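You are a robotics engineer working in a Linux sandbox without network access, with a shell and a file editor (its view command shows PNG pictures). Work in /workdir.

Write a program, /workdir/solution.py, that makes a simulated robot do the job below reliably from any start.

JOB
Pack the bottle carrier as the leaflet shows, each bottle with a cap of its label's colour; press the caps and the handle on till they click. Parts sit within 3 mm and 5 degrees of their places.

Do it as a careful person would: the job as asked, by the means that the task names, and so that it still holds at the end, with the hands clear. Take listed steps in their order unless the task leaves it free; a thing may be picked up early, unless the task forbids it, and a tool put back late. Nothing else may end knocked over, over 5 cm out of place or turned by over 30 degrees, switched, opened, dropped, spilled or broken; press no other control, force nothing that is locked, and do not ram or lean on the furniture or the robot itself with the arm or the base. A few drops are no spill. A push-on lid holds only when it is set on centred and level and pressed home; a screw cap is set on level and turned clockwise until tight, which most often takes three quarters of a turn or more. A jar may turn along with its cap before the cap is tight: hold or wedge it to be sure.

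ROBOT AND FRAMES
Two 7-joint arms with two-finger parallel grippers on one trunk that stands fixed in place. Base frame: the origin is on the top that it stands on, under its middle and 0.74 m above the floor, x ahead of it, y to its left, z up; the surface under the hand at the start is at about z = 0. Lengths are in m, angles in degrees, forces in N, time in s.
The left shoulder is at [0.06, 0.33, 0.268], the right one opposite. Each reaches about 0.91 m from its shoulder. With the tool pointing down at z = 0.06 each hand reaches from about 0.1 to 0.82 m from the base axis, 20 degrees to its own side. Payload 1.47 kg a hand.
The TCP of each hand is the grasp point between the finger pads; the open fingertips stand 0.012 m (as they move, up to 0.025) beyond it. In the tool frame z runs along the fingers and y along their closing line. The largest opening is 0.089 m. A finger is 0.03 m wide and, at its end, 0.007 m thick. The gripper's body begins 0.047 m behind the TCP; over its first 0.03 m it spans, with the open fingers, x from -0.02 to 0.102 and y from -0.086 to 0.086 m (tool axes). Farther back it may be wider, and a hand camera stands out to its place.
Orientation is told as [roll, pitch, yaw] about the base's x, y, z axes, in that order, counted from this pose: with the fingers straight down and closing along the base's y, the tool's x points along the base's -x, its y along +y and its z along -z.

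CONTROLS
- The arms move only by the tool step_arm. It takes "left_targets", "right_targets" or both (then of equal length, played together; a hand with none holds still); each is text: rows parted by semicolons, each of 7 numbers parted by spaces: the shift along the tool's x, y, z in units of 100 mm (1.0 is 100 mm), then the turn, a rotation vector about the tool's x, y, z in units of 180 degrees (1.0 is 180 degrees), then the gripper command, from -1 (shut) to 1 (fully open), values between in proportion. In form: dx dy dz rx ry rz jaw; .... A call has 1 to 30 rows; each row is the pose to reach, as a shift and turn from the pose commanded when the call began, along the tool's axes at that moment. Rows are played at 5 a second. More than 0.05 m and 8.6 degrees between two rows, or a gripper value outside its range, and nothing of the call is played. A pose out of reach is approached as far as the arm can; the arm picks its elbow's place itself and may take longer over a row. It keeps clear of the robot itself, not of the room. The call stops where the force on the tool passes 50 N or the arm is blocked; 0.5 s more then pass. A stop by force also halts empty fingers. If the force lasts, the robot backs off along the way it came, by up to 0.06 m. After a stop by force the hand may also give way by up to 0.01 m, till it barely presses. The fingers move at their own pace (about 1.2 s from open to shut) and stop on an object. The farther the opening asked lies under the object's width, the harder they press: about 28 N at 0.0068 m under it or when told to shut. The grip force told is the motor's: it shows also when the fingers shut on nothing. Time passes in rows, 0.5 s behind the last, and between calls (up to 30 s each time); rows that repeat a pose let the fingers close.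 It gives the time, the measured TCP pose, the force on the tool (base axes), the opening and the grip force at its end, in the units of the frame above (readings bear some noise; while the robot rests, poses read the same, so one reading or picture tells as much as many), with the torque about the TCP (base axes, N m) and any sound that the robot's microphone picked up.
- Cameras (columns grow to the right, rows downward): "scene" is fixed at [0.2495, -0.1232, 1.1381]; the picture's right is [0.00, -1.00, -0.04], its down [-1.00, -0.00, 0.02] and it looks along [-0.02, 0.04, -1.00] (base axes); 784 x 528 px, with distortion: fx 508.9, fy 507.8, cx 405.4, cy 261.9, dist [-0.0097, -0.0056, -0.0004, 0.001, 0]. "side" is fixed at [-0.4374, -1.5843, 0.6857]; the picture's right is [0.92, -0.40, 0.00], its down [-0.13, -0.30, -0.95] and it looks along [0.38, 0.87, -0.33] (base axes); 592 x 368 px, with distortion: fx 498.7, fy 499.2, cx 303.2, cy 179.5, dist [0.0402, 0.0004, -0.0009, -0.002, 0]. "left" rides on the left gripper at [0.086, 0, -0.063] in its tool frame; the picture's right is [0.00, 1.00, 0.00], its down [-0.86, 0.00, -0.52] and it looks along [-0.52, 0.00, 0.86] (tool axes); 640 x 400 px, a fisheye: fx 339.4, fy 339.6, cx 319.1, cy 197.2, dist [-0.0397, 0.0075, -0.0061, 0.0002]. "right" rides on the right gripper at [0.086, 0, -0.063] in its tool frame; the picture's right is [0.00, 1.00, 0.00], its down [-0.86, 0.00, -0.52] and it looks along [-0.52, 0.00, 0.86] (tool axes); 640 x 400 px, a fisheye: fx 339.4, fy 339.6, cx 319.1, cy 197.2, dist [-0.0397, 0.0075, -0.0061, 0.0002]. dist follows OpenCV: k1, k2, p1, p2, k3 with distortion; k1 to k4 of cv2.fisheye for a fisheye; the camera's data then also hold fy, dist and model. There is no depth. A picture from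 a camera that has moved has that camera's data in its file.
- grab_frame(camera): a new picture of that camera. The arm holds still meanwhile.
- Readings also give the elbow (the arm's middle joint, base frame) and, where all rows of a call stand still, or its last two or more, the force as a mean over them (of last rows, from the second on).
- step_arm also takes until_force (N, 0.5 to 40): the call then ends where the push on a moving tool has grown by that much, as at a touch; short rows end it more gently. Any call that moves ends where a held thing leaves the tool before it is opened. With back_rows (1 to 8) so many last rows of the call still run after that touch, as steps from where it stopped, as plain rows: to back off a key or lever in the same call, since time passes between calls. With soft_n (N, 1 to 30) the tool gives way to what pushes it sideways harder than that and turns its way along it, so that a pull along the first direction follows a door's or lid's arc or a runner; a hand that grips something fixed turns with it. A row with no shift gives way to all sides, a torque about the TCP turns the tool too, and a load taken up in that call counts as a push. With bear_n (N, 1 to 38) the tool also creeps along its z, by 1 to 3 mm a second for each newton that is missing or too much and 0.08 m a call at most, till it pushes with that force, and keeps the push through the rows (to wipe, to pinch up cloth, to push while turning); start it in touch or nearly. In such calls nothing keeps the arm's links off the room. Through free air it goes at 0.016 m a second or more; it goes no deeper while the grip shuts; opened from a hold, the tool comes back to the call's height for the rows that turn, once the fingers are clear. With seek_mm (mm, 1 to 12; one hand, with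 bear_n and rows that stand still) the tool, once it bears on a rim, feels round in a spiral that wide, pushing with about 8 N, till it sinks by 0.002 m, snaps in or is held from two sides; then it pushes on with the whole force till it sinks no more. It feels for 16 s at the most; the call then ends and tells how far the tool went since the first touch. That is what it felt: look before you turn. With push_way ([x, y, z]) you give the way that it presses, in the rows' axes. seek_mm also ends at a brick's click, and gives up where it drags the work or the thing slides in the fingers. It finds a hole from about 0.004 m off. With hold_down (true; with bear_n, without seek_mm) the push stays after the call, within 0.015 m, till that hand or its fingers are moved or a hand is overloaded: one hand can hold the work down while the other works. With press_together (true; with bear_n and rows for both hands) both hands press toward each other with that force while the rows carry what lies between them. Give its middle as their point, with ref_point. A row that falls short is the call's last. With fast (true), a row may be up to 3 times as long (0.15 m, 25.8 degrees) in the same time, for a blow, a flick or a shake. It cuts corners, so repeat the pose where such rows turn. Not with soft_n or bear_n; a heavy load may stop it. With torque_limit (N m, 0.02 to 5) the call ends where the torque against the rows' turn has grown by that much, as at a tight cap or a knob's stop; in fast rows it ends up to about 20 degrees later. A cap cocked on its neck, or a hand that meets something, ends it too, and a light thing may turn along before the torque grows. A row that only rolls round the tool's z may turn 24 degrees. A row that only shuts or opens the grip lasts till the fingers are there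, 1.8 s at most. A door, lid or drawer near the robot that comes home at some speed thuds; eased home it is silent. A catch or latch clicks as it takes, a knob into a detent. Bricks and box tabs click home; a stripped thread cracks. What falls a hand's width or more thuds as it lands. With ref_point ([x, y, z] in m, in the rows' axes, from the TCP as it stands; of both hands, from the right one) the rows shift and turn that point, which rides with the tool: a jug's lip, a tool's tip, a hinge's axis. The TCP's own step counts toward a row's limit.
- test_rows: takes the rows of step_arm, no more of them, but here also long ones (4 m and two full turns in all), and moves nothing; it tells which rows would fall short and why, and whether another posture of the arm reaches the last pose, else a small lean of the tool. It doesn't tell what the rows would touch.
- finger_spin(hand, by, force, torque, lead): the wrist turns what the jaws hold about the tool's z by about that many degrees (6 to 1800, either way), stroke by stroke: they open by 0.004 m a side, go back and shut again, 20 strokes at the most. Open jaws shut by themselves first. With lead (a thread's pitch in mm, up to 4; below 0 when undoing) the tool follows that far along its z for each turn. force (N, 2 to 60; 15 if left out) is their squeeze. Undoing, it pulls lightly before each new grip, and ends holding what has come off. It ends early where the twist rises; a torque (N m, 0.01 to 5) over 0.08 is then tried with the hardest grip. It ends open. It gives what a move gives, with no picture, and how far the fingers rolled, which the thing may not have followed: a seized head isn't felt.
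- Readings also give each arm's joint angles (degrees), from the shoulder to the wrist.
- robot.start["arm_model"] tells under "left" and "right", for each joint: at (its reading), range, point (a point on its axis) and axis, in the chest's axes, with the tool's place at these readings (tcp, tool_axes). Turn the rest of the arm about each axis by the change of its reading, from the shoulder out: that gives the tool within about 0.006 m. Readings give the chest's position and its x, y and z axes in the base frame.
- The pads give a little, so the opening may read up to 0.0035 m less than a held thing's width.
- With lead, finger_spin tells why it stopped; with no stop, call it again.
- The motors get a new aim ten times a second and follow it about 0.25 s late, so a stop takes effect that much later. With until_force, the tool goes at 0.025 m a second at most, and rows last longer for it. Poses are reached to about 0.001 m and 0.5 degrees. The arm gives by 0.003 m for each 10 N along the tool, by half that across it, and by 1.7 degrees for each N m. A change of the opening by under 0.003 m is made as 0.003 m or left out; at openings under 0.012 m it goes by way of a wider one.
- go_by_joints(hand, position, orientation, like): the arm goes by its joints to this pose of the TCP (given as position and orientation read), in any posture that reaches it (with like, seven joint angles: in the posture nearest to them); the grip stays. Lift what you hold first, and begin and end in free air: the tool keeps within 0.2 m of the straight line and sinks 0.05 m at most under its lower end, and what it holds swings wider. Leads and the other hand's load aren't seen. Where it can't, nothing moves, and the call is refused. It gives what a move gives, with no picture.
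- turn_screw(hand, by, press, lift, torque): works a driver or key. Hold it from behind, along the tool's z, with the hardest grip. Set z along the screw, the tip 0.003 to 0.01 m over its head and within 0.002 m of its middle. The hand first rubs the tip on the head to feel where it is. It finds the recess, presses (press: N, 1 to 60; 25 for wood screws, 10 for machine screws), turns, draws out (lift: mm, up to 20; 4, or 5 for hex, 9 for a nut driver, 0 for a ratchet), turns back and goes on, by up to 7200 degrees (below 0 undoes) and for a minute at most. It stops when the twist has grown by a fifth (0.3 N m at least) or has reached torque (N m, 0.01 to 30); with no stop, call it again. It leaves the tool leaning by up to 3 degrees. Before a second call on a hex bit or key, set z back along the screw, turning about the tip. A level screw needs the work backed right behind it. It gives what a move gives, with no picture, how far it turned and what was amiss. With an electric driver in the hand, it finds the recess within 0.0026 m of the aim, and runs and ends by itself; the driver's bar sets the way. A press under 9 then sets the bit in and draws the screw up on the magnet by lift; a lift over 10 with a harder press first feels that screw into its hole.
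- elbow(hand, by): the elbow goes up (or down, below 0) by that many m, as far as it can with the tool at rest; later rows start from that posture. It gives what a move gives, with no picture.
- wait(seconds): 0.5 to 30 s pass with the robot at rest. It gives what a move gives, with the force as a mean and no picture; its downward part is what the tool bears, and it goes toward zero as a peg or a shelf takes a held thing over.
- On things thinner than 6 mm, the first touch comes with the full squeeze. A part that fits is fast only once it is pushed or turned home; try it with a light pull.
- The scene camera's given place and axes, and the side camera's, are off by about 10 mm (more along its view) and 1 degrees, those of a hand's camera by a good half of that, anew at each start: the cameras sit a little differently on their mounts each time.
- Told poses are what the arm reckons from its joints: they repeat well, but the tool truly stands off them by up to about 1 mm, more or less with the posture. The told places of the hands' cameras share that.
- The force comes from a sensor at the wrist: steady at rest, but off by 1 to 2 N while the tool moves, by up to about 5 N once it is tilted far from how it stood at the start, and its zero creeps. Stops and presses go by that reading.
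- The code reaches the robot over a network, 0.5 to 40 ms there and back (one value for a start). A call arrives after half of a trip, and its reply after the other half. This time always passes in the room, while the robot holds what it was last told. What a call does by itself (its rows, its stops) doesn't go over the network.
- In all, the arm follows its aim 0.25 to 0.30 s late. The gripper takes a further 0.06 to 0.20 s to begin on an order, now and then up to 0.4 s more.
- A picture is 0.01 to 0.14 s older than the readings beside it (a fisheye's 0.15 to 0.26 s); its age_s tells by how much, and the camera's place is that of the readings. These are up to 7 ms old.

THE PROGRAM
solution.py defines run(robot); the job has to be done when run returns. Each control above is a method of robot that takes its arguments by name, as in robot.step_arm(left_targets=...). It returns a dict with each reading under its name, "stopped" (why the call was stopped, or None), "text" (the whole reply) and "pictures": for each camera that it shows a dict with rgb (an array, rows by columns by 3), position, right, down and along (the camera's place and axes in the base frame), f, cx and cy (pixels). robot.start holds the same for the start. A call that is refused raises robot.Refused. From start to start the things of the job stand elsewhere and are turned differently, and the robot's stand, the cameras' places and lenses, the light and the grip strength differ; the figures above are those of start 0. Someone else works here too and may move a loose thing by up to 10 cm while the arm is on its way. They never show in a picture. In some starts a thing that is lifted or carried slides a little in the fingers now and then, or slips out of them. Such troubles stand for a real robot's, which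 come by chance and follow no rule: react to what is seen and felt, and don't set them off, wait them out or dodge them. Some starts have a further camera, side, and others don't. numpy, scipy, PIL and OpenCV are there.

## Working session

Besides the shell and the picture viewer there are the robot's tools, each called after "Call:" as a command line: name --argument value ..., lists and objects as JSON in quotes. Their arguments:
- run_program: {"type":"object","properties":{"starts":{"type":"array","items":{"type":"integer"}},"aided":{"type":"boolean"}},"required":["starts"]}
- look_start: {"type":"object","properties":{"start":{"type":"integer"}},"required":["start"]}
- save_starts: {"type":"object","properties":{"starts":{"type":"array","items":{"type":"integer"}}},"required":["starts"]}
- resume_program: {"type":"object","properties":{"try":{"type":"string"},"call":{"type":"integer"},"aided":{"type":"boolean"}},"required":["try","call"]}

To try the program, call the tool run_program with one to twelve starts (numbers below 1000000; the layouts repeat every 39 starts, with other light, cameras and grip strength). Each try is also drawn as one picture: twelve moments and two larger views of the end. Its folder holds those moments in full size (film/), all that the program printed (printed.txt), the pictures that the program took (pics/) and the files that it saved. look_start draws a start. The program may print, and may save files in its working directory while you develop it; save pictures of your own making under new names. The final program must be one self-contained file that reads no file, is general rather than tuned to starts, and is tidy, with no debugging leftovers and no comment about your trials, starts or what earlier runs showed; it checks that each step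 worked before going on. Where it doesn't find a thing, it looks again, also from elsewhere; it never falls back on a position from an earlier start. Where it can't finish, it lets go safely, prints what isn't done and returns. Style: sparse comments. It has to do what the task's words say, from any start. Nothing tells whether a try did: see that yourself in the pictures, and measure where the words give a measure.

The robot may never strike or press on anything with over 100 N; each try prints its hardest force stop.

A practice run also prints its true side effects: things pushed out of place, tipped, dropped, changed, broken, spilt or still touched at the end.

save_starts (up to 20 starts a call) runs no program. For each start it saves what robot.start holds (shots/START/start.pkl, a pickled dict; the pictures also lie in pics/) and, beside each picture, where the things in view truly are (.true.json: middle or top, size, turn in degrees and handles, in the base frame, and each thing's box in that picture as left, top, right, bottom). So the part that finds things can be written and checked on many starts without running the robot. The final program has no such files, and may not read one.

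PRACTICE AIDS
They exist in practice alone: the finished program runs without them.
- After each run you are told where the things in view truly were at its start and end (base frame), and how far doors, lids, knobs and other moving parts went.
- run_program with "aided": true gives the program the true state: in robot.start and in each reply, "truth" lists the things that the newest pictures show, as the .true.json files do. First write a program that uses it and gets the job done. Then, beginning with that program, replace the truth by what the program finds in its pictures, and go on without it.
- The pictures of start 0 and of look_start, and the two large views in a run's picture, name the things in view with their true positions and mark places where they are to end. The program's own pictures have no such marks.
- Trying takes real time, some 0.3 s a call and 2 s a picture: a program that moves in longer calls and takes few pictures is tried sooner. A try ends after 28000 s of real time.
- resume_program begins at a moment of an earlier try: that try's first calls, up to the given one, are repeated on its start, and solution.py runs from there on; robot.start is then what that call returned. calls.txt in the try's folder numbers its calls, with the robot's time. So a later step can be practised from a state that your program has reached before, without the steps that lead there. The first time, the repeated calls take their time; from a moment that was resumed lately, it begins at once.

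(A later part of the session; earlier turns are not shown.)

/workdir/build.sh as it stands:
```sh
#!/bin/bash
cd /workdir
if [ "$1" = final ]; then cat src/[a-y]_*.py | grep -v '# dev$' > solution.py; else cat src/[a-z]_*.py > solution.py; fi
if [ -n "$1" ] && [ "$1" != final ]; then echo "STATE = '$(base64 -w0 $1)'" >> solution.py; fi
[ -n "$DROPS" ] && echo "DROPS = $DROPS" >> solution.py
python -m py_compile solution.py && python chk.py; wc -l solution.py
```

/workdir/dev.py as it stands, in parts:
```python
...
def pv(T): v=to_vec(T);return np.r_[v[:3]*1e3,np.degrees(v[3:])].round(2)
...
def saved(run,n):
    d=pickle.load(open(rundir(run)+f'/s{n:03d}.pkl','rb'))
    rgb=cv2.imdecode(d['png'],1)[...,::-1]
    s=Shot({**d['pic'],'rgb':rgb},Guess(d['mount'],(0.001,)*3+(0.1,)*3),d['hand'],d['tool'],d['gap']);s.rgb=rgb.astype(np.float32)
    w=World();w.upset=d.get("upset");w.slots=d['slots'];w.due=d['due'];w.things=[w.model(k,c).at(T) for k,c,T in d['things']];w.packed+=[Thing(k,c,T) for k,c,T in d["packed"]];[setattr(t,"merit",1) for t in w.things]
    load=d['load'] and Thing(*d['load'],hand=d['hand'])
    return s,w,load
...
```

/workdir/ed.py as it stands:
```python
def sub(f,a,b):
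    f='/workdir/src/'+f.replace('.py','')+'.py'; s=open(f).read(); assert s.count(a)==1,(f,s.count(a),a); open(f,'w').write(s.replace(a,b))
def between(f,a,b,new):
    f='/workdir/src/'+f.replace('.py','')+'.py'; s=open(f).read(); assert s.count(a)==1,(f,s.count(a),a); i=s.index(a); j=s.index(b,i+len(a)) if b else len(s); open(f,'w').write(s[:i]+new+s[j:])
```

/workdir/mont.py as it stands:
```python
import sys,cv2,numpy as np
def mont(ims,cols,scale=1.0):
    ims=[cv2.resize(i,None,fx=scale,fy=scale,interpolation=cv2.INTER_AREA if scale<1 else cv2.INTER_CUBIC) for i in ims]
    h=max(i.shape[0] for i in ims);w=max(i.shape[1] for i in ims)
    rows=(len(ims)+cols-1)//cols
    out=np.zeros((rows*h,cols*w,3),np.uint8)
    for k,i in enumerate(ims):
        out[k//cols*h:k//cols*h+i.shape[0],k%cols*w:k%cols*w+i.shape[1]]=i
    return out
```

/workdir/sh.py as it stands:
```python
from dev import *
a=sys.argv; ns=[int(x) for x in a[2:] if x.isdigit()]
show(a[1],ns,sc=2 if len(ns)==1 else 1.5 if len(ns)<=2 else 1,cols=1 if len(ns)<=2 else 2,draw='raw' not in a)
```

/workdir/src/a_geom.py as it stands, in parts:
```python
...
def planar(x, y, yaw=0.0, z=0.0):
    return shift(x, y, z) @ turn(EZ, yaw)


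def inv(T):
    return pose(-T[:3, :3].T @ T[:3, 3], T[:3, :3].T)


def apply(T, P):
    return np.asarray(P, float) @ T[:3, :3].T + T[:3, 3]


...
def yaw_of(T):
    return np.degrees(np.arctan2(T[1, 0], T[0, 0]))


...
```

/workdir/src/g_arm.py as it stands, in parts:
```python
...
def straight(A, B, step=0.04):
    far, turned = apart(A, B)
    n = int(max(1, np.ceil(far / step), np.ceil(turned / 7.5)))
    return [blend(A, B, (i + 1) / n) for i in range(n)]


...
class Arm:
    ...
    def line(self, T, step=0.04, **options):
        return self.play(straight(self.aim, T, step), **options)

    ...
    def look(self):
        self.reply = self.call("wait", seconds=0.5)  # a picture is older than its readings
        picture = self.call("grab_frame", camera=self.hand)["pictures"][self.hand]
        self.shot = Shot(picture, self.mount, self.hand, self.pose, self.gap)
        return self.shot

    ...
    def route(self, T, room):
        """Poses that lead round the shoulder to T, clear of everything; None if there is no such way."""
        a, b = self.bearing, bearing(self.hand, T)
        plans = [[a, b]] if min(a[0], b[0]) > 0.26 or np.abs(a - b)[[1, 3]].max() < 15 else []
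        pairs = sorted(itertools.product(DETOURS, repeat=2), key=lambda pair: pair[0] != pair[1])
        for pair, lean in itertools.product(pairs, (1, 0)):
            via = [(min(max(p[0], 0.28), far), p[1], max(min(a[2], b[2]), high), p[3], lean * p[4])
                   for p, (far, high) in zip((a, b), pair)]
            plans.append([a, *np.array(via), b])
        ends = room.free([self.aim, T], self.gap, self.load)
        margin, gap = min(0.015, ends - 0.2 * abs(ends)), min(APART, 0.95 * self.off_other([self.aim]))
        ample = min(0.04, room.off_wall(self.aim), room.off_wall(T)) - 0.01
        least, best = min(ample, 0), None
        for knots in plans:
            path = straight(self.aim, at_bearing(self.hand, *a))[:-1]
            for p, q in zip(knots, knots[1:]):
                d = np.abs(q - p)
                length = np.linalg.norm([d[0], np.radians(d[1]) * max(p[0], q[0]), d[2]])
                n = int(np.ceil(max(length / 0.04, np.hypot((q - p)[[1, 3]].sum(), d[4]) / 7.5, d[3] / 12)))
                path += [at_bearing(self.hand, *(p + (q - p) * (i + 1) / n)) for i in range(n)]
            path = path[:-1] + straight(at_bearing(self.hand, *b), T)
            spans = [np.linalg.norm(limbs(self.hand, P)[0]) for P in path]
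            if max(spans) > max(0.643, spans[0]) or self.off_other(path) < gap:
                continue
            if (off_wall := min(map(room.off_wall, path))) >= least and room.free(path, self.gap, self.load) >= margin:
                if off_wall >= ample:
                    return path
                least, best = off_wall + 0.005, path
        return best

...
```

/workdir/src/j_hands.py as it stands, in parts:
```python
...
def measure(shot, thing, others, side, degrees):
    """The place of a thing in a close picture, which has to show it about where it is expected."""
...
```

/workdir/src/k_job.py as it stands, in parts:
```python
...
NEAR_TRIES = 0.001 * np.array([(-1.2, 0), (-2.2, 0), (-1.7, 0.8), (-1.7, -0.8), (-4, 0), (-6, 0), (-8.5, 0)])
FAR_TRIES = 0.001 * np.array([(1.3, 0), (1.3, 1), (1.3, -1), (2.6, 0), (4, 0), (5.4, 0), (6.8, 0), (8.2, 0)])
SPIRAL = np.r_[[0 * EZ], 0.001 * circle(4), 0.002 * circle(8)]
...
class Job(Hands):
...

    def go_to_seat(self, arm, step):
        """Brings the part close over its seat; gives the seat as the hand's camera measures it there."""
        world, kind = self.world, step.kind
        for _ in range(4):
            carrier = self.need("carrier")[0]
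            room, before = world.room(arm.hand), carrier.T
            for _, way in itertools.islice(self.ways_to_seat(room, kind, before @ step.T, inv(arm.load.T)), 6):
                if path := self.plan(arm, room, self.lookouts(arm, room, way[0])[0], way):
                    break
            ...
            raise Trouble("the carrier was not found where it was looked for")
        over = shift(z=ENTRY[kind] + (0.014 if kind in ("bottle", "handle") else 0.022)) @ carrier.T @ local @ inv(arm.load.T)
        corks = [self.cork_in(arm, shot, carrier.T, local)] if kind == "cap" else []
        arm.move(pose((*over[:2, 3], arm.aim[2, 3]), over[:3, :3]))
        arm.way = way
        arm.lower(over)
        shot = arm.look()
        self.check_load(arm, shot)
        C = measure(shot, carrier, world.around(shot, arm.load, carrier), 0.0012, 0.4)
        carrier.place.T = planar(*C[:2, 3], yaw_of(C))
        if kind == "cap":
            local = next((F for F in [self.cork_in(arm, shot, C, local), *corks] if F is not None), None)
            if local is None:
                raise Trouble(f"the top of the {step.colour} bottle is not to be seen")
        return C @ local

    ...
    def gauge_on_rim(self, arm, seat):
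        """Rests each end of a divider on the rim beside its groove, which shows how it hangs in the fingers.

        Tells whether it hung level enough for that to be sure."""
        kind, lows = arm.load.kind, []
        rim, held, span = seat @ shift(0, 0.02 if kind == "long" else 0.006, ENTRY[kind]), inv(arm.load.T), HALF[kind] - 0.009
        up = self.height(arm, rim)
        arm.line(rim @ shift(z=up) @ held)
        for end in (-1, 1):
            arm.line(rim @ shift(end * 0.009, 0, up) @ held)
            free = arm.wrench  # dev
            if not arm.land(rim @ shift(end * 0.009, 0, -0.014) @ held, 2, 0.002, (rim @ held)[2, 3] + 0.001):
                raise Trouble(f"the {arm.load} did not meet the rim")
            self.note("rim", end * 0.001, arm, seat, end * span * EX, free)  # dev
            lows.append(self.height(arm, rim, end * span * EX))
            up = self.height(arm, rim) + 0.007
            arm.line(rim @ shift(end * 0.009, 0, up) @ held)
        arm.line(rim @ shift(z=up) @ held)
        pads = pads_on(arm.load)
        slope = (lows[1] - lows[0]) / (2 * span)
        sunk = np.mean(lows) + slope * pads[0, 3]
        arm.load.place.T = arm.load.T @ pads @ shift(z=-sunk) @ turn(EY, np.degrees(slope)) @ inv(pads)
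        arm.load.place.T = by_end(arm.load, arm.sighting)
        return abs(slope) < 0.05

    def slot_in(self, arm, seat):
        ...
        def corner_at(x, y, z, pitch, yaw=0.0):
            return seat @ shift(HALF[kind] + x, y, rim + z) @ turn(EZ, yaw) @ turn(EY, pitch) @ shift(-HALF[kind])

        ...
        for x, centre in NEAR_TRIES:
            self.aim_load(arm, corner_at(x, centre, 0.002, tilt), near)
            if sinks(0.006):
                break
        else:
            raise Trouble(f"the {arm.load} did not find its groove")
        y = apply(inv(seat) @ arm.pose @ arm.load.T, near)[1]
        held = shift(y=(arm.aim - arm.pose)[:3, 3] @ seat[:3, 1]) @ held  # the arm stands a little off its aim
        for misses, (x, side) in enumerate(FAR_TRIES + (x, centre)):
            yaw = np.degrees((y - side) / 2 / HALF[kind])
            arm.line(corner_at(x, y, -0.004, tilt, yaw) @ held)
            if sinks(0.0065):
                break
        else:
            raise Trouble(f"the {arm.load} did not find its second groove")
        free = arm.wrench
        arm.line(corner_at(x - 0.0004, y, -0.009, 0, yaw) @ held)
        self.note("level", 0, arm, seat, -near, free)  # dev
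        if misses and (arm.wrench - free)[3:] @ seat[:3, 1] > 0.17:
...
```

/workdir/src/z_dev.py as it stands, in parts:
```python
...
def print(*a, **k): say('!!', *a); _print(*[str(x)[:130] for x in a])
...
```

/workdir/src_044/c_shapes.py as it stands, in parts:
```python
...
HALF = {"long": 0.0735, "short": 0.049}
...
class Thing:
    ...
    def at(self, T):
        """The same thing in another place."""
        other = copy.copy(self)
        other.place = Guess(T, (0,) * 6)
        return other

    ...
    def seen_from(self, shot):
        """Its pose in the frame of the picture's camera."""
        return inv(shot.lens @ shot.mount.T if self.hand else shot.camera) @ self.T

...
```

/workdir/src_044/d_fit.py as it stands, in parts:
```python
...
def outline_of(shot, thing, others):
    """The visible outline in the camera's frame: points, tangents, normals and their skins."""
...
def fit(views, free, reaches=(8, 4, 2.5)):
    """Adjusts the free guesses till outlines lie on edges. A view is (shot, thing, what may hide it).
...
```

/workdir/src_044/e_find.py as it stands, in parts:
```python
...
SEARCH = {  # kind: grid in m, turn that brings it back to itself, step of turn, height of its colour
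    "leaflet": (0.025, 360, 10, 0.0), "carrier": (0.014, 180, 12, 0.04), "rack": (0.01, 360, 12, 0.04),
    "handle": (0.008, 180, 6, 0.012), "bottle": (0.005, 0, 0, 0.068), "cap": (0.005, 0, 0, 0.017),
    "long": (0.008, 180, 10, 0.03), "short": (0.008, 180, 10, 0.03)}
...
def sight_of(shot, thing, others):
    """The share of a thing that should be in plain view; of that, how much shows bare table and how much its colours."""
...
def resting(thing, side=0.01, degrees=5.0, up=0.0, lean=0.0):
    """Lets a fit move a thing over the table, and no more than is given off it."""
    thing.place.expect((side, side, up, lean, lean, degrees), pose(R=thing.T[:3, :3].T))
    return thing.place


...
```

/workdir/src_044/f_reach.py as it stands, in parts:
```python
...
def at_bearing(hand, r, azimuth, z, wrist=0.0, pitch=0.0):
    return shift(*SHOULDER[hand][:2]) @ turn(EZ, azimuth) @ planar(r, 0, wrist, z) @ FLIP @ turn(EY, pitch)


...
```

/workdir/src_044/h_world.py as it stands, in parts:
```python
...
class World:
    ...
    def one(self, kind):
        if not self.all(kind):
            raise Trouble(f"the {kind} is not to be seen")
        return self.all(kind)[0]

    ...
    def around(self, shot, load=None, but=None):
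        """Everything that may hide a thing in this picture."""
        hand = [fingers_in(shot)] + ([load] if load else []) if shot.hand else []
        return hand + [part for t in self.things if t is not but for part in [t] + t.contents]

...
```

View /workdir/v/a.png

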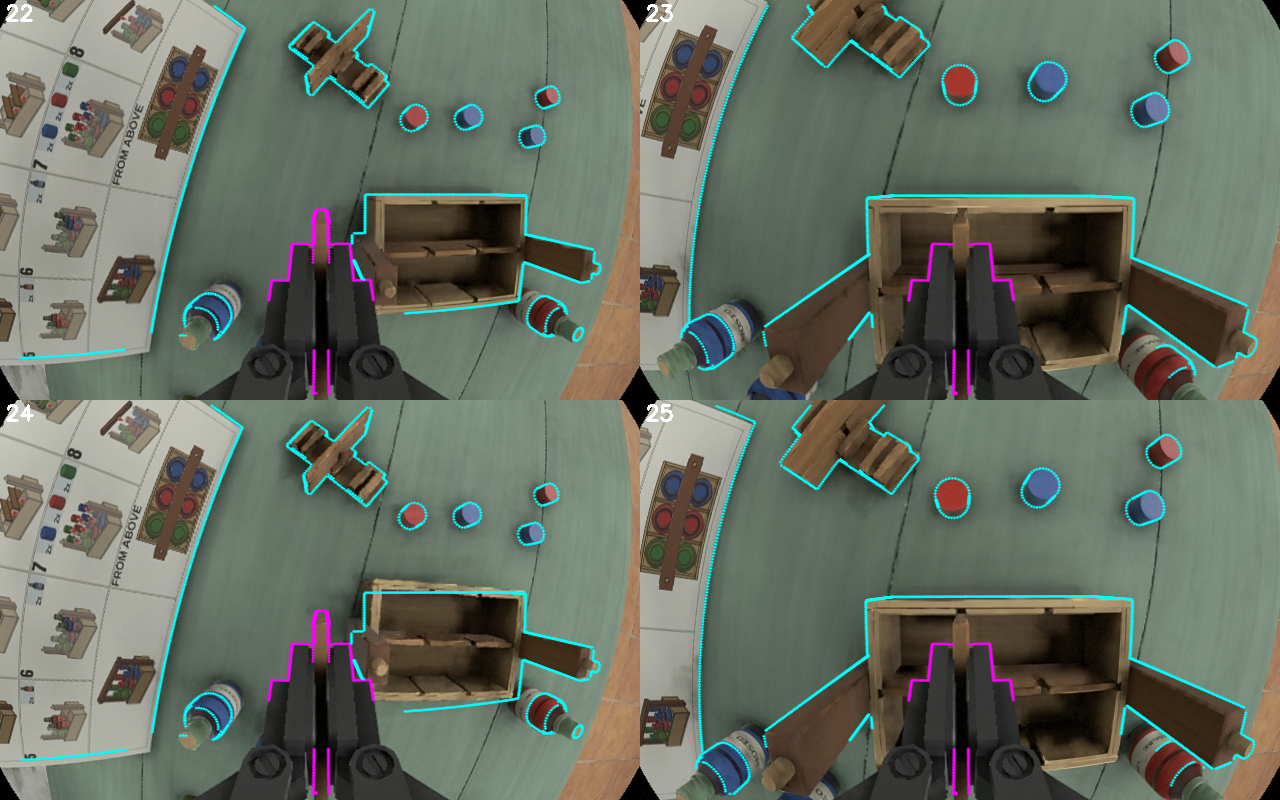

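```bash
cd /workdir; grep -B2 -A1 " wig " runs/04[0-6]_start*/log.txt | grep -E "level|down|wig|sticks" | sed 's/runs.//; s/.log.txt.//; s/rot.*F/F/' | cut -c1-130 | head -60; sed -n 20,76p src/c_shapes.py
```

```text
044_start48[175 t246 p22]    level 0.0 at [ 0.03 -0.1  54.6 ] F [0.3  0.97 0.5 ] M [ 0.08 -0.01 -0.  ]
044_start48[176 t249 p22]    down 1.2 at [-0.37  0.01 27.7 ] F [-0.58  0.26 -0.3 ] M [-0.03 -0.07 -0.01]
044_start48[177 t252 p22]    wig 1.2 at [ 0.04 -0.33 23.63] F [ 0.61  0.04 -0.3 ] M [-0.03 -0.22  0.  ]
044_start48[178 t253 p22]    down 1.8 at [-0.08 -0.02 23.1 ] F [-0.69  0.17 -1.3 ] M [-0.02 -0.08 -0.04]
044_start48[179 t256 p22]    wig 1.8 at [ 0.22  0.41 18.72] F [0.31 1.07 0.4 ] M [ 0.02 -0.23  0.05]
044_start48[180 t257 p22]    down 2.5 at [-0.07  0.08 15.5 ] F [-0.61 -0.04 -1.4 ] M [-0.02 -0.08 -0.03]
044_start48[181 t260 p22]    wig 2.5 at [ 0.8   0.4  12.32] F [0.33 1.27 0.1 ] M [-0.02 -0.22  0.03]
044_start48[182 t261 p22]    down 2.5 at [-0.16  0.05 11.66] F [-0.4   0.04 -1.  ] M [-0.05 -0.13  0.01]
044_start48[183 t264 p22]    wig 2.5 at [0.71 0.51 8.23] F [0.42 1.16 0.1 ] M [-0.02 -0.23  0.04]
044_start48[183 t264 p22] !! short divider: the short divider sticks
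044_start49[153 t214 p23]    level 0.0 at [-0.31 -0.76 55.6 ] F [ 0.74 -0.72  0.4 ] M [-0.05 -0.04  0.  ]
044_start49[154 t216 p23]    down 1.2 at [-0.6  -0.55 27.27] F [-0.31  0.39 -0.6 ] M [-0.03 -0.07 -0.01]
044_start49[155 t219 p23]    wig 1.2 at [ 0.52 -1.4  26.89] F [-0.08 -0.29  4.  ] M [-0.03 -0.06 -0.02]
044_start49[156 t220 p23]    down 1.8 at [-0.09 -0.51 25.6 ] F [-0.28  0.49 -1.7 ] M [-0.01 -0.06 -0.02]
044_start49[157 t223 p23]    wig 1.8 at [-0.26 -0.3  25.03] F [ 0.57 -0.57 -0.2 ] M [-0.1  -0.05 -0.03]
044_start49[158 t224 p23]    down 2.5 at [ 0.13 -0.2  24.03] F [ 0.17  0.26 -0.4 ] M [-0.07 -0.06 -0.03]
044_start49[159 t227 p23]    wig 2.5 at [ 0.63 -0.54 23.49] F [ 0.07 -0.12 -0.3 ] M [-0.1  -0.15 -0.03]
044_start49[160 t228 p23]    down 2.5 at [-0.14 -0.37 19.77] F [-0.09  0.44 -1.  ] M [-0.07 -0.14 -0.03]
044_start49[161 t231 p23]    wig 2.5 at [-0.16 -1.12 17.54] F [-1.32 -0.68  0.3 ] M [-0.07 -0.23 -0.04]
044_start49[161 t231 p23] !! short divider: the short divider sticks
044_start49[187 t260 p25]    level 0.0 at [ 0.48  0.6  54.33] F [ 0.61 -0.06  0.3 ] M [ 0.03 -0.01  0.01]
044_start49[188 t262 p25]    down 1.2 at [ 0.3  -0.22 34.14] F [ 0.1  -0.03 -1.  ] M [-0.1  -0.09 -0.02]
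044_start49[189 t265 p25]    wig 1.2 at [ 0.99  0.18 32.74] F [0.15 0.17 3.4 ] M [ 0.03 -0.2  -0.04]
044_start49[190 t266 p25]    down 1.8 at [ 0.68  0.44 32.68] F [-0.09  0.44  1.5 ] M [-0.01 -0.14 -0.01]
044_start49[191 t269 p25]    wig 1.8 at [-0.06 -0.5  32.68] F [-0.6  -1.08  2.2 ] M [ 0.04 -0.18 -0.03]
044_start49[192 t270 p25]    down 2.5 at [-0.1  -0.21 32.72] F [-0.39  0.1   1.4 ] M [ 0.   -0.15 -0.03]
044_start49[193 t272 p25]    wig 2.5 at [ 0.62  0.8  32.72] F [ 0.44  0.09 -0.4 ] M [-0.05 -0.12 -0.04]
044_start49[194 t274 p25]    down 2.5 at [ 0.86  0.18 32.76] F [-0.34  1.03  0.8 ] M [-0.03 -0.11 -0.01]
044_start49[195 t276 p25]    wig 2.5 at [ 0.51 -0.1  32.92] F [-0.08 -0.29 -0.1 ] M [-0.05 -0.14 -0.02]
044_start49[195 t276 p25] !! short divider: the short divider sticks
044_start49[219 t305 p27]    level 0.0 at [ 0.85  0.87 54.51] F [0.5  1.22 0.5 ] M [ 0.02 -0.04 -0.01]
044_start49[220 t306 p27]    down 1.2 at [ 0.39  0.28 42.89] F [-0.34  0.29  0.8 ] M [-0.01 -0.08  0.01]
044_start49[221 t309 p27]    wig 1.2 at [ 1.58 -0.79 42.05] F [-0.41  0.41  4.  ] M [-0.1  -0.16 -0.02]
044_start49[222 t310 p27]    down 1.8 at [ 1.31 -0.62 42.05] F [-0.47  0.63  1.1 ] M [-0.07 -0.05  0.  ]
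044_start49[223 t313 p27]    wig 1.8 at [ 1.13  0.37 41.51] F [-0.12  0.34  0.1 ] M [-0.08 -0.07 -0.02]
044_start49[224 t314 p27]    down 2.5 at [ 1.06  0.39 41.51] F [-0.35  0.7   0.6 ] M [-0.07 -0.05 -0.01]
044_start49[225 t317 p27]    wig 2.5 at [ 1.54  0.27 41.61] F [ 0.44 -0.31 -0.5 ] M [-0.06 -0.07  0.01]
044_start49[226 t318 p27]    down 2.5 at [ 1.49  0.42 41.26] F [-0.08  0.53  0.3 ] M [-0.06 -0.12 -0.02]
044_start49[227 t321 p27]    wig 2.5 at [ 0.72 -0.1  41.65] F [ 0.87 -0.21 -0.4 ] M [-0.11 -0.04 -0.04]
044_start49[227 t321 p27] !! short divider: the short divider sticks
        parts += [Box((s * 0.079, s * 0.093), both(0.013), (0, POST), "wood", 0.0015),
                  Rod(0.004, (POST, PEG), "wood", 0.0008, s * PEG_X)]
    return parts


def divider_shape(kind, y=0.0, z=0.0):
    half, across = HALF[kind], (y - 0.0025, y + 0.0025)
    low, high = (z, z + 0.03), (z + 0.03, z + 0.06)
    if kind == "long":
        spans = [(both(half), low), ((-half, -0.0275), high), (both(0.0215), high), ((0.0275, half), high)]
    else:
        spans = [(both(half), high), ((-half, -0.003), low), ((0.003, half), low)]
    return [Box(x, across, up, "wood", 0.0004) for x, up in spans]


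def rack_shape(slots=()):
    parts = [Box(both(0.018), both(0.057), (0, FLOOR), "wood")]
    parts += [Box(both(0.018), (y - 0.011, y + 0.011), (FLOOR, 0.022), "wood") for _, y in RACK]
    return parts + [part for kind, y in slots for part in divider_shape(kind, y, FLOOR)]


def bottle_shape(colour, lying):
    """From above, a standing bottle shows its cork and a lying one its white band."""
    return [Rod(0.021, (0, 0.021), None, 0.001), Rod(0.021, (0.021, 0.048), "paper" if lying else None, 0.001),
            Rod(0.021, (0.048, 0.074), colour, 0.001),
            Rod(0.019, (0.074, 0.081), colour, 0.002), Rod(0.015, (0.081, 0.092), None, 0.003),
            Ring(0.021, 0.021, colour, 1), Ring(0.021, 0.0485, colour, -1), Ring(0.017, 0.083, colour, 1),
            Rod(0.0095, (0.092, 0.125), None, 0.001), Ring(0.007, 0.125, None if lying else "wood")]


def leaflet_shape():
    """The sheet in its own plane: x to the reader's right, y up the page."""
    parts = [Box(both(0.21), (0, 0.3), (-0.003, 0), "paper")]
    for x, y, wide, high in [(0.107, 0.048, 0.047, 0.034), (-0.102, 0.045, 0.02, 0.025)] + [
            (x, y, 0.016, 0.011) for x in (-0.152, -0.051, 0.05, 0.15) for y in (0.127, 0.215)]:
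        parts.append(Box((x - wide, x + wide), (y - high, y + high), (-0.001, 0.0002), "ink"))
    return parts


def tip(gap):
    """How far the fingertips stand beyond the grasp point."""
    return np.sqrt(0.055 ** 2 - (gap / 2 - 0.009) ** 2) - 0.0324


def finger_shape(gap):
    parts, end = [], tip(gap)
    for s in (-1, 1):
        for x, y, z, skin in ((0.0146, (0, 0.002), (-0.04, 0.0003), "black"),
                              (0.015, (0.002, 0.007), (-0.043, 0), "black"),
                              (0.0083, (0.006, 0.0132), (-0.043, -0.0102), "black"),
                              (0.02, (0, 0.018), (-0.07, -0.029), None),
                              (0.012, (0, 0.05), (-0.07, -0.038), None)):
            parts.append(Box(both(x), s * (gap / 2 + np.array(y)), end + np.array(z), skin))
    return parts


@functools.lru_cache
```

```bash
cd /workdir; cp -r src src_046; cat > e.py <<'E'
from ed import *
sub('g_arm','path = straight(self.aim, at_bearing(self.hand, *a))[:-1]','path = straight(self.aim, at_bearing(self.hand, *a))')
sub('g_arm','path = path[:-1] + straight(at_bearing(self.hand, *b), T)','path += straight(path[-1], T)')
between('k_job','FAR_TRIES = ','SPIRAL','FAR_TRIES = 0.001 * np.array([(1.3, 0)] + 4 * [(0, 1), (0, -1), (-1, 0), (2.5, 0)])  # a step along, a place across\n')
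sub('k_job','return abs(slope) < 0.05','return abs(slope) < 0.016')
sub('k_job','''        for misses, (x, side) in enumerate(FAR_TRIES + (x, centre)):
            yaw = np.degrees((y - side) / 2 / HALF[kind])
''','''        for misses, (ahead, side) in enumerate(FAR_TRIES + (0, centre)):
            x += ahead
            if misses and ahead > 0:  # the corner may push the carrier round
                arm.line(corner_at(x, y, -0.004, tilt) @ held)
                before = self.world.one("carrier").T
                self.measure_carrier(arm, arm.look(), 1.5)
                seat = self.world.one("carrier").T @ inv(before) @ seat
                x, y, _ = apply(inv(seat) @ arm.aim @ inv(held), near) - near
            yaw = np.degrees((y - side) / 2 / HALF[kind])
''')
sub('k_job','''        C = measure(shot, carrier, world.around(shot, arm.load, carrier), 0.0012, 0.4)
        carrier.place.T = planar(*C[:2, 3], yaw_of(C))
''','''        C = self.measure_carrier(arm, shot, 0.4)
''')
sub('k_job','''    def go_to_seat(self''','''    def measure_carrier(self, arm, shot, degrees):
        carrier = self.world.one("carrier")
        C = measure(shot, carrier, self.world.around(shot, arm.load, carrier), 0.0012, degrees)
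        carrier.place.T = planar(*C[:2, 3], yaw_of(C))
        return C

    def go_to_seat(self''')
E
python e.py; ./build.sh | tail -1; grep -v "elbow\|grip" runs/046_start72/log.txt | cut -c1-170 | grep -n -A32 "pack green bottle" | head -60; python sh.py 46.72 33 34 35 36
```

```text
2284 solution.py
54:[212 t310 p27] pack green bottle
55-[220 t323 p28] go_over ===== green bottle left gbot(202,135) direct [  0.25 -54.18   0.13  -5.8  -20.  ]
56-[224 t333 p29] measure green bottle [-0.2  -0.12  0.66  0.   -0.   -0.  ]
57-[235 t343 p30] check_load 0.64 [ 39.38   0.5  121.59  -0.18  19.06   0.03] 0.0187
58-[239 t351 p31] check_load 0.74 [ 39.47   0.41 121.86  -0.09  19.24   0.02] 0.0187
59-[239 t351 p31] measure carrier [-0.59  0.08 -0.01  0.01 -0.   -0.05]
60-[239 t351 p31] go_to_seat [  0.33  -6.96   0.21  13.71 -19.06]
61-[243 t359 p31]    push 0.0 at [ 0.4  -0.01  1.75] rot [ 0.09 -0.24 -0.16] F [ 0.18 -0.22  0.2 ] M [ 0.03  0.03 -0.03]
62:[245 t361 p31] pack green bottle
63-[249 t366 p32] go_over ===== green bottle left gbot(504,234) direct [  0.46 -11.28   0.13  71.23 -30.  ]
64-[253 t377 p33] measure green bottle [ 0.08 -0.28  0.77 -0.   -0.    0.  ]
65-[261 t386 p34] check_load 0.69 [ 57.    -0.03 113.95   0.01  29.39  -0.  ] 0.0194
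66-[265 t390 p35] see None +car(391,345)
67-[270 t395 p36] check_load 0.67 [ 56.77   0.05 114.18   0.    29.25  -0.  ] 0.0194
68-[274 t398 p37] check_load 0.66 [ 56.67   0.01 114.17   0.02  29.14  -0.  ] 0.0194
69-[278 t401 p38] see None +car(391,345)
70-[283 t406 p39] check_load 0.68 [ 56.48   0.06 114.29  -0.01  28.99   0.  ] 0.0194
71-[283 t406 p39] !! green bottle: the carrier was not found where it was looked for
72:[283 t406 p39] pack green bottle
73-[288 t410 p40] check_load 0.67 [ 56.46   0.03 114.3   -0.    28.99  -0.  ] 0.0194
74-[292 t413 p41] see None +car(392,345)
75-[297 t418 p42] check_load 0.69 [ 56.2    0.07 114.43  -0.03  28.79   0.01] 0.0194
76-[301 t421 p43] check_load 0.67 [ 56.17   0.14 114.51  -0.05  28.8    0.01] 0.0194
77-[305 t424 p44] see None +car(392,345)
78-[310 t428 p45] check_load 0.68 [ 56.03   0.16 114.6   -0.05  28.71   0.01] 0.0194
79-[310 t428 p45] !! green bottle: the carrier was not found where it was looked for
80:[310 t428 p45] pack green bottle
81-[315 t432 p46] check_load 0.67 [ 55.96   0.17 114.41  -0.05  28.58   0.01] 0.0194
82-[319 t434 p47] see None +car(391,345)
83-[324 t439 p48] check_load 0.68 [ 55.74   0.22 114.79  -0.08  28.5    0.02] 0.0191
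84-[328 t441 p49] check_load 0.66 [ 55.69   0.23 114.85  -0.07  28.49   0.02] 0.0191
85-[332 t444 p50] see None +car(391,345)
86-[337 t448 p51] check_load 0.68 [ 55.4    0.21 114.93  -0.07  28.31   0.02] 0.0191
87-[337 t448 p51] !! green bottle: the carrier was not found where it was looked for
88:[337 t448 p51] pack green bottle
89-[344 t457 p52] check_load 0.64 [ 55.17   0.3  114.33  -0.1   27.91   0.02] 0.0191
90-[350 t472 p52] set_down gbot(535,105) [  0.53 -25.81   0.33 -64.19 -27.91]
91-[354 t476 p53] go_over ===== green bottle left gbot(536,107) direct [  0.53 -25.91   0.13 -94.09 -30.  ]
92-[358 t486 p54] measure green bottle [ 0.04 -0.29  0.5   0.   -0.   -0.  ]
93-[369 t502 p55] check_load 0.66 [ 57.25  -0.66 113.57   0.18  29.42  -0.05] 0.0202
94-[373 t505 p56] see None +car(392,345)
95-[378 t509 p57] check_load 0.67 [ 57.2   -0.75 113.61   0.23  29.34  -0.06] 0.0202
96-[382 t512 p58] check_load 0.66 [ 57.19  -0.82 113.53   0.27  29.29  -0.07] 0.0202
97-[386 t515 p59] see None +car(392,345)
98-[391 t519 p60] check_load 0.65 [ 57.19  -0.77 113.61   0.27  29.32  -0.07] 0.0202
99-[391 t519 p60] !! green bottle: the carrier was not found where it was looked for
100:[391 t519 p60] pack green bottle
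101-[396 t522 p61] check_load 0.67 [ 57.21  -0.85 113.7    0.31  29.37  -0.08] 0.0202
102-[400 t525 p62] see None +car(392,345)
103-[405 t529 p63] check_load 0.67 [ 57.15  -0.77 113.73   0.29  29.29  -0.08] 0.0202
104-[409 t532 p64] check_load 0.66 [ 57.13  -0.73 113.66   0.26  29.26  -0.07] 0.0202
105-[413 t535 p65] see None +car(391,345)
106-[418 t539 p66] check_load 0.65 [ 57.1   -0.71 113.76   0.27  29.25  -0.07] 0.0202
107-[418 t539 p66] !! green bottle: the carrier was not found where it was looked for
108:[418 t539 p66] pack green bottle
109-[423 t542 p67] check_load 0.66 [ 57.11  -0.72 113.79   0.26  29.26  -0.07] 0.0202
110-[427 t545 p68] see None +car(392,346)
111-[432 t550 p69] check_load 0.69 [ 57.37  -0.43 113.76   0.2   29.31  -0.06] 0.0194
112-[436 t552 p70] check_load 0.68 [ 57.31  -0.38 113.87   0.19  29.28  -0.05] 0.0194
113-[440 t555 p71] see None +car(392,345)Traceback (most recent call last):
  File "/workdir/sh.py", line 3, in <module>
    show(a[1],ns,sc=2 if len(ns)==1 else 1.5 if len(ns)<=2 else 1,cols=1 if len(ns)<=2 else 2,draw='raw' not in a)
    ~~~~^^^^^^^^^^^^^^^^^^^^^^^^^^^^^^^^^^^^^^^^^^^^^^^^^^^^^^^^^^^^^^^^^^^^^^^^^^^^^^^^^^^^^^^^^^^^^^^^^^^^^^^^^^
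  File "/workdir/dev.py", line 68, in show
    s,w,load=saved(run,n);al=w.around(s,load);im=bgr(s,sc)
             ~~~~~^^^^^^^
  File "/workdir/dev.py", line 59, in saved
    d=pickle.load(open(rundir(run)+f'/s{n:03d}.pkl','rb'))
                  ~~~~^^^^^^^^^^^^^^^^^^^^^^^^^^^^^^^^^^^
FileNotFoundError: [Errno 2] No such file or directory: '/workdir/runs/046_start72/s035.pkl'
```

View /workdir/v/a.png

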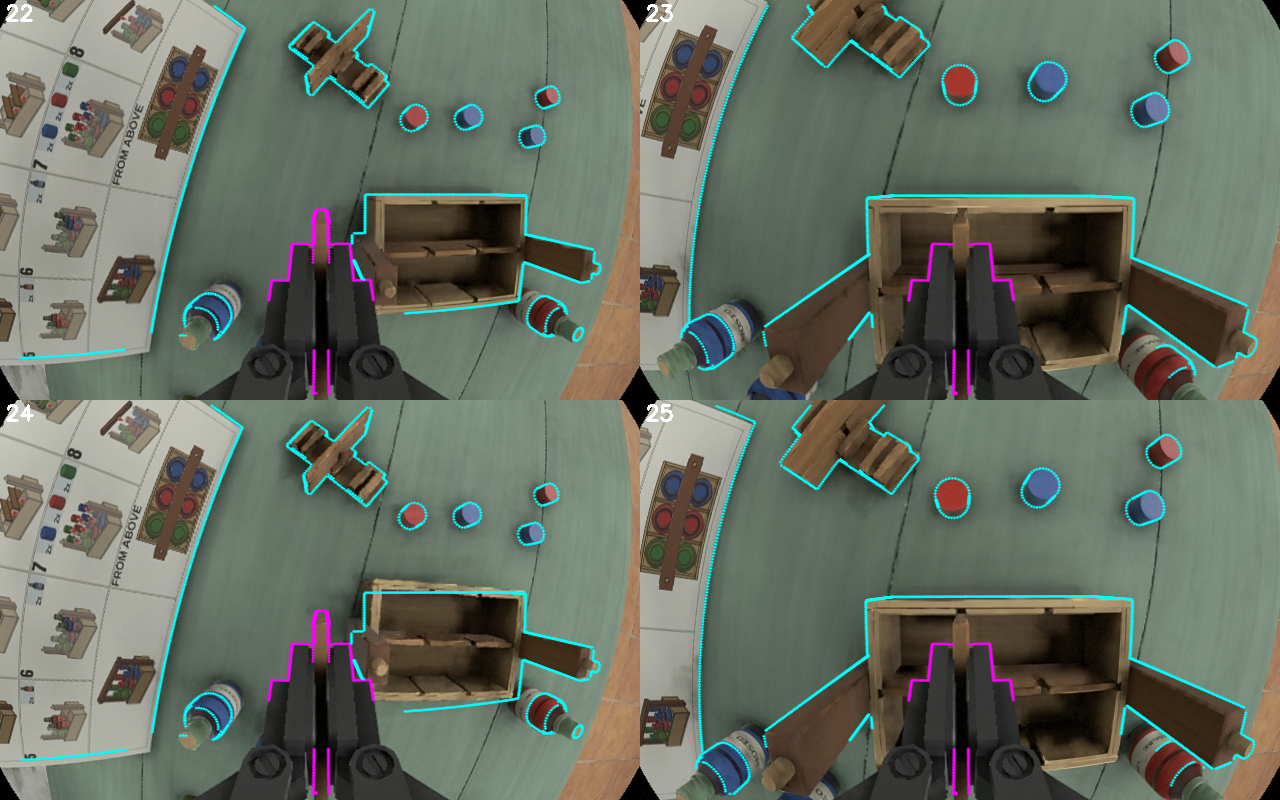

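```bash
cd /workdir; cat src/e_find.py; cat dev.py | head -60
```

```text
# ---------------------------------------------------------------- finding things

SEARCH = {  # kind: grid in m, turn that brings it back to itself, step of turn, height of its colour
    "leaflet": (0.025, 360, 10, 0.0), "carrier": (0.014, 180, 12, 0.04), "rack": (0.01, 360, 12, 0.04),
    "handle": (0.008, 180, 6, 0.012), "bottle": (0.005, 0, 0, 0.068), "cap": (0.005, 0, 0, 0.017),
    "long": (0.008, 180, 10, 0.03), "short": (0.008, 180, 10, 0.03)}
AGAINST = {"wood": {"table": 1}, "green": {"table": 0.4}, "red": {"table": 1}, "blue": {"table": 1},
           "paper": {"table": 1, "wood": 1}, "ink": {"table": 1, "paper": 0.5}, "black": {"table": 1}}


def evidence_of(shot, skin):
    return shot.looks[skin] - sum(k * shot.looks[other] for other, k in AGAINST[skin].items())


def agreement(shot, thing, poses):
    """For each pose, how well the picture has the thing's colours there: from -1 to 1."""
    C, scores = (inv(shot.camera) @ poses).astype(np.float32), []
    for skin, (P, N) in thing.samples.items():
        evidence, parts = evidence_of(shot, skin), []
        for chunk in np.array_split(C, 1 + len(C) * len(P) // 300000):
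            back = chunk[:, :3, :3].transpose(0, 2, 1)
            X = P @ back + chunk[:, None, :3, 3]
            weight = np.maximum(-((N @ back) * unit(X)).sum(-1), 0)
            uv = shot.pixel(X)
            value = sample(evidence, uv) * (shot.inside(uv) & (X[..., 2] > 0))
            parts.append((weight * value).sum(1) / (weight.sum(1) + 1e-12))
        scores.append(np.concatenate(parts))
    return np.mean(scores, 0)


def sight_of(shot, thing, others):
    """The share of a thing that should be in plain view; of that, how much shows bare table and how much its colours."""
    C, rows, match = thing.seen_from(shot), [], []
    for skin, (P, N) in thing.samples.items():
        X = apply(C, P)
        area, uv = np.maximum(-(N @ C[:3, :3].T * unit(X)).sum(1), 0), shot.pixel(X)
        seen = shot.inside(uv) & (X[:, 2] > 0) & (area > 0)
        seen[seen] = ~in_the_way(shot, [o for o in others if o is not thing], X[seen])
        bare = seen.copy()
        bare[seen] = ~in_the_way(shot, thing.contents, X[seen])
        rows.append((area.sum(), area[seen].sum(), area[bare].sum(), area[bare] @ sample(shot.looks["table"], uv[bare])))
        if bare.any():
            match.append(area[bare] @ sample(evidence_of(shot, skin), uv[bare]) / area[bare].sum())
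    whole, seen, bare, table = np.sum(rows, 0) + 1e-12
    return seen / whole, table / bare, np.mean(match) if match else 0.0


def on_table(spots, rest):
    """Poses for rows of x, y and yaw."""
    T = np.tile(np.eye(4), (len(spots), 1, 1))
    c, s = np.cos(np.radians(spots[:, 2])), np.sin(np.radians(spots[:, 2]))
    T[:, 0, 0], T[:, 0, 1], T[:, 1, 0], T[:, 1, 1], T[:, :2, 3] = c, -s, s, c, spots[:, :2]
    return T @ rest


def best_spots(shot, thing, seeds, count):
    """The poses near the seeds, resting as the thing does, that suit the picture best; each with its agreement."""
    (grid, period, step, _), rest = SEARCH[thing.kind], thing.T
    if abs(rest[2, 2]) < 0.1:
        period, step = 360, step or 15
    cells = np.unique(np.round(seeds[:, :2] / grid), axis=0) * grid
    if not len(cells):
        return []
    yaws = np.arange(0, period, step) if period else np.zeros(1)
    spots = np.c_[np.repeat(cells, len(yaws), 0), np.tile(yaws, len(cells))]
    score, picked = agreement(shot, thing, on_table(spots, rest)), []
    while len(picked) < count and score.max() > 0.15:
        picked.append(spots[score.argmax()])
        turned = np.abs((spots[:, 2] - picked[-1][2] + period / 2) % max(period, 1) - period / 2)
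        score[(np.linalg.norm(spots[:, :2] - picked[-1][:2], axis=1) < 4 * grid) & (turned <= 3 * step)] = -1
    if not picked:
        return []
    spots, around = np.array(picked), np.array(list(itertools.product((0, -1, 1), repeat=3)))
    for size in (0.6, 0.4, 0.3, 0.15):
        trial = spots[:, None] + around * (grid, grid, step) * size
        score = agreement(shot, thing, on_table(trial.reshape(-1, 3), rest)).reshape(len(spots), -1)
        spots = trial[np.arange(len(spots)), score.argmax(1)]
    return sorted(zip(score.max(1), on_table(spots, rest)), key=lambda found: -found[0])


@functools.lru_cache(4)
def table_in(shot):
    """A test for whether spots lie on the part of the table that the picture shows."""
    top = cv2.morphologyEx((shot.looks["table"] > 0.7).astype(np.uint8), cv2.MORPH_OPEN, np.ones((7, 7)))
    v, u = np.nonzero(top[::4, ::4])
    P = shot.on_plane(4.0 * np.c_[u, v], 0.0)[:, :2]
    P = P[np.hypot(*P.T) < 1.3]
    if len(P) < 20:
        return lambda Q: np.zeros(len(Q), bool)
    hull = cv2.convexHull(np.float32(P))[:, 0]
    out = unit(np.roll(hull, -1, 0) - hull)[:, ::-1] * (1, -1)
    return lambda Q: (Q[:, :2] @ out.T < (hull * out).sum(1)).all(1) & (np.hypot(Q[:, 0], Q[:, 1]) < 1.1)


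def resting(thing, side=0.01, degrees=5.0, up=0.0, lean=0.0):
    """Lets a fit move a thing over the table, and no more than is given off it."""
    thing.place.expect((side, side, up, lean, lean, degrees), pose(R=thing.T[:3, :3].T))
    return thing.place


def open_end_up(shot, cap):
    """A cap's inside is much darker than the table round it; its closed end is not."""
    middle = apply(cap.T, (0, 0, HEIGHT["cap"] / 2)) * (1, 1, 0)
    top, table = (np.median(sample(shot.image, shot.project(middle + P)).max(1))
                  for P in (0.004 * circle(8) + HEIGHT["cap"] * EZ, 0.03 * circle(16)))
    return top < table * {"green": 0.6, "red": 1.0, "blue": 0.9}[cap.colour]


def notches_show(shot, divider):
    """Whether there is less wood where a divider should have its notches than in its other half."""
    notches = np.array([(x, 0, z) for x in (both(CELL_Y) if divider.kind == "long" else [0]) for z in (0.01, 0.015, 0.02)])
    upper, lower = (sample(shot.image, shot.project(apply(divider.T, notches * (1, 1, s) + 0.03 * EZ))).mean(0) @ CHANNEL["wood"]
                    for s in (1, -1))
    return (upper < lower) == (divider.kind == "long")


def settle(shot, thing, others):
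    """Fits a thing that rests on the table; gives its merit, how well the picture bears it out, from 0 to 1."""
    size = shot.f[0] * SEARCH[thing.kind][0] / np.linalg.norm(thing.seen_from(shot)[:3, 3])
    reaches = (int(np.clip(size, 5, 14)), 4, 2)
    share, length = fit([(shot, thing, others)], [resting(thing)], reaches)[0]
    seen, _, match = sight_of(shot, thing, others)
    plain = share > 0.3 and length > 12 and seen > (0.3 if length > 90 and not thing.colour else 0.6)
    thing.merit = share * match * plain
    if thing.kind == "cap" and thing.tipped != 1 and open_end_up(shot, thing) != (thing.tipped == 2):
        thing.merit /= 2
    if thing.kind in HALF and thing.tipped == 2 and not notches_show(shot, thing):
        thing.merit /= 2
    return thing.merit


def overlaps(thing, others):
    P = apply(thing.T, np.r_[thing.cloud[::3], [part.mid for part in thing.parts]])
    return any(clearance(o.parts, o.T, P) < -0.004 for o in others if not o.hand)


def clearance(parts, T, cloud):
    """How far these solids, at the pose T, stay from the points."""
    P = apply(inv(T), cloud)
    lo, hi = np.min([p.mid - p.half for p in parts], 0), np.max([p.mid + p.half for p in parts], 0)
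    P = P[((P > lo - 0.03) & (P < hi + 0.03)).all(1)]
    return min(p.distance(P).min() for p in parts) if len(P) else 0.03


def seeds_for(shot, model, height, others, near):
    """Spots on the table where the model's colour shows and no known thing accounts for it."""
    v, u = np.nonzero(shot.looks["table" if model.kind == "leaflet" else model.colour or "wood"][::2, ::2] > 0.6)
    uv = 2.0 * np.c_[u, v]
    seeds = shot.on_plane(uv[shot.inside(uv, 25 if model.kind == "cap" else 0)], height)
    seeds = seeds[np.unique(np.round(seeds[:, :2] / SEARCH[model.kind][0] * 2), axis=0, return_index=True)[1]]
    seeds = seeds[table_in(shot)(seeds) & (np.linalg.norm(seeds - near[0], axis=1) < near[1])]
    seeds = seeds[~in_the_way(shot, others, 9 * apply(inv(shot.camera), seeds))]
    return (seeds[:, None] + 0.014 * np.r_[circle(6), [0 * EZ]]).reshape(-1, 3) if model.kind == "bottle" else seeds


def from_above(shot, P):
    """Whether the camera looks steeply enough at these points to tell what stands there from what lies."""
    return unit(shot.camera[:3, 3] - P)[..., 2] > 0.75


def find(shot, model, others, near, most=1, fallen=False, least=0.27):
    """Things like the model in a picture, within near (a point and a distance); others are known things."""
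    tried, found = [], []
    for k, rest in enumerate(rests_of(model.kind)[:None if fallen else 1]):
        if model.kind in HALF and k == 1:  # no divider lands on its end
            continue
        height = apply(rest.T, model.cloud)[:, 2].mean() if k else SEARCH[model.kind][3]
        seeds = seeds_for(shot, model, height, others, near)
        seeds = seeds[from_above(shot, seeds)] if k else seeds
        for score, T in best_spots(shot, model.at(rest.T), seeds, 3 + 2 * most):
            thing = model.at(T)
            if score > 0.25 and not overlaps(thing, others):
                beside = [t for t in tried if t.merit > 0.4 and not overlaps(thing, [t])]
                if settle(shot, thing, others + beside) > least and table_in(shot)(thing.T[None, :3, 3])[0]:
                    tried.append(thing)
    for thing in sorted(tried, key=lambda t: -t.merit):
        if len(found) < most and not overlaps(thing, found):
            found.append(thing)
    return found
import glob,pickle,sys,time
exec(''.join(open(f).read() for f in sorted(glob.glob('/workdir/src/[a-y]_*.py'))))
from mont import mont
def load(run,h,mount=None):
    L=pickle.load(open(glob.glob(f'/workdir/runs/{run}*/log.pkl')[0],'rb'));out=[];last=None;cmd=None
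    mount=mount or Guess(np.eye(4),(0.006,)*3+(0.6,)*3)
    for n,k,r in L:
        if n=='grab_frame':
            if h in r['pictures']:
                s=Shot(r['pictures'][h],mount,h if h in HANDS else None,read_pose(last,h) if h in HANDS else None,last.get(h+'_finger_gap',0));s.rgb=r['pictures'][h]['rgb'].astype(np.float32);s.read=last;s.cmd=cmd;out.append(s)
        else:
            last=r
            if 'cmd' in r: cmd=pose(*r['cmd'])
    return out
def bgr(s,sc=1,gamma=0.75):
    im=(255*(s.rgb[...,::-1]/255)**gamma).astype(np.uint8)
    return cv2.resize(im,None,fx=sc,fy=sc,interpolation=cv2.INTER_CUBIC) if sc!=1 else im.copy()
def dots(im,uv,sc,col):
    for u in uv:
        if np.all(abs(u)<5000): cv2.circle(im,tuple(np.round(((u+0.5)*sc-0.5)*16).astype(int)),12,col,-1,cv2.LINE_AA,4)
np.set_printoptions(suppress=True,precision=2,linewidth=200)
def rect(s,O,A,B,ar,br,res=0.00025,step=0.01,gamma=0.7):
    a=np.arange(ar[0],ar[1],res);b=np.arange(br[1],br[0],-res)
    P=np.array(O)+a[None,:,None]*np.array(A)+b[:,None,None]*np.array(B)
    uv=s.project(P).astype(np.float32)
    im=cv2.remap(bgr(s,1,gamma),uv[...,0],uv[...,1],cv2.INTER_CUBIC)
    if not step: return im
    ov=im.copy()
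    for v in np.arange(np.ceil(ar[0]/step),ar[1]/step)*step:
        x=int(round((v-ar[0])/res));cv2.line(ov,(x,0),(x,im.shape[0]),(255,255,0),1);cv2.putText(im,'%d'%round(v*1e3),(x+1,10),0,0.35,(0,255,255))
    for v in np.arange(np.ceil(br[0]/step),br[1]/step)*step:
        y=int(round((br[1]-v)/res));cv2.line(ov,(0,y),(im.shape[1],y),(255,255,0),1);cv2.putText(im,'%d'%round(v*1e3),(0,y-1),0,0.35,(0,255,255))
    return cv2.addWeighted(im,0.75,ov,0.25,0)

import json
def start_shot(k,cam):
    st=pickle.load(open(f'/workdir/shots/{k}/start.pkl','rb'));hand=cam if cam in HANDS else None
    s=Shot(st['pictures'][cam],Guess(np.eye(4),(0.004,)*3+(0.5,)*3 if hand else (0.01,0.01,0.015,1,1,1)),hand,read_pose(st,cam) if hand else None,st.get(cam+'_finger_gap',0))
    s.rgb=st['pictures'][cam]['rgb'].astype(np.float32);s.st=st
    s.truth={}
    for c in st['pictures']:
        for t in json.load(open(f'/workdir/shots/{k}/pics/000_{c}.true.json'))['things']: s.truth[(t['name'],*t['centre'])]=t
    s.truth=list(s.truth.values())
    return s
def classes(s):
    col=dict(table=(70,70,70),red=(0,0,255),blue=(255,80,0),green=(0,255,0),wood=(0,170,230),paper=(255,255,255))
    return np.clip(sum(s.looks[k][...,None]*np.array(c) for k,c in col.items()),0,255).astype(np.uint8)
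def overlay(s,views,sc=1.5,reach=2.5,im=None):
    im=bgr(s,sc) if im is None else im
    for sh,th,ot in views:
        if sh is not s: continue
        X,out,e,tr=edges_of(s,th,ot,reach)
        dots(im,s.pixel(X),sc,(0,0,255));dots(im,e[tr>0.5],sc,(255,255,0))
    return im
def pv(T): v=to_vec(T);return np.r_[v[:3]*1e3,np.degrees(v[3:])].round(2)
def sd(g): v=np.sqrt(np.diag(g.cover));return np.r_[v[:3]*1e3,np.degrees(v[3:])].round(2)

def saved(run,n):
    d=pickle.load(open(rundir(run)+f'/s{n:03d}.pkl','rb'))
    rgb=cv2.imdecode(d['png'],1)[...,::-1]
```

```bash
cd /workdir; python sh.py 46.72 34 36; cat > t61.py <<'E'
from dev import *
for n in (30,34,36,55):
    s,w,load=saved('46.72',n); c=w.one('carrier'); others=w.around(s,load,c); t=c.at(c.T)
    print(n,pv(c.T),'sight',np.round(sight_of(s,c,others),2),len(outline_of(s,c,others)[0]))
    size = s.f[0] * SEARCH['carrier'][0] / np.linalg.norm(t.seen_from(s)[:3, 3])
    print(fit([(s,t,others)],[resting(t)],(int(np.clip(size,5,14)),4,2))[0],pv(t.T),np.round(sight_of(s,t,others),2))
E
python t61.py
```

```text
30 [405.83 339.81  -0.     0.    -0.    36.68] sight [0.38 0.   0.95] 171
(np.float32(0.9967461), 170) [405.13 339.13  -0.     0.    -0.    36.74] [0.39 0.   0.94]
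34 [404.86 338.88   0.     0.     0.    36.71] sight [0.28 0.   0.75] 96
(np.float32(0.9298075), 98) [405.38 339.38   0.     0.    -0.    37.69] [0.28 0.   0.75]
36 [391.46 345.31   0.     0.    -0.    37.45] sight [0.28 0.13 0.35] 101
(np.float32(0.9505303), 148) [405.41 338.29  -0.    -0.    -0.    36.53] [0.31 0.   0.8 ]
55 [405.4  339.39  -0.     0.    -0.    36.66] sight [0.28 0.   0.75] 95
(np.float32(0.9316216), 96) [405.28 338.87  -0.     0.    -0.    37.  ] [0.28 0.   0.75]
```

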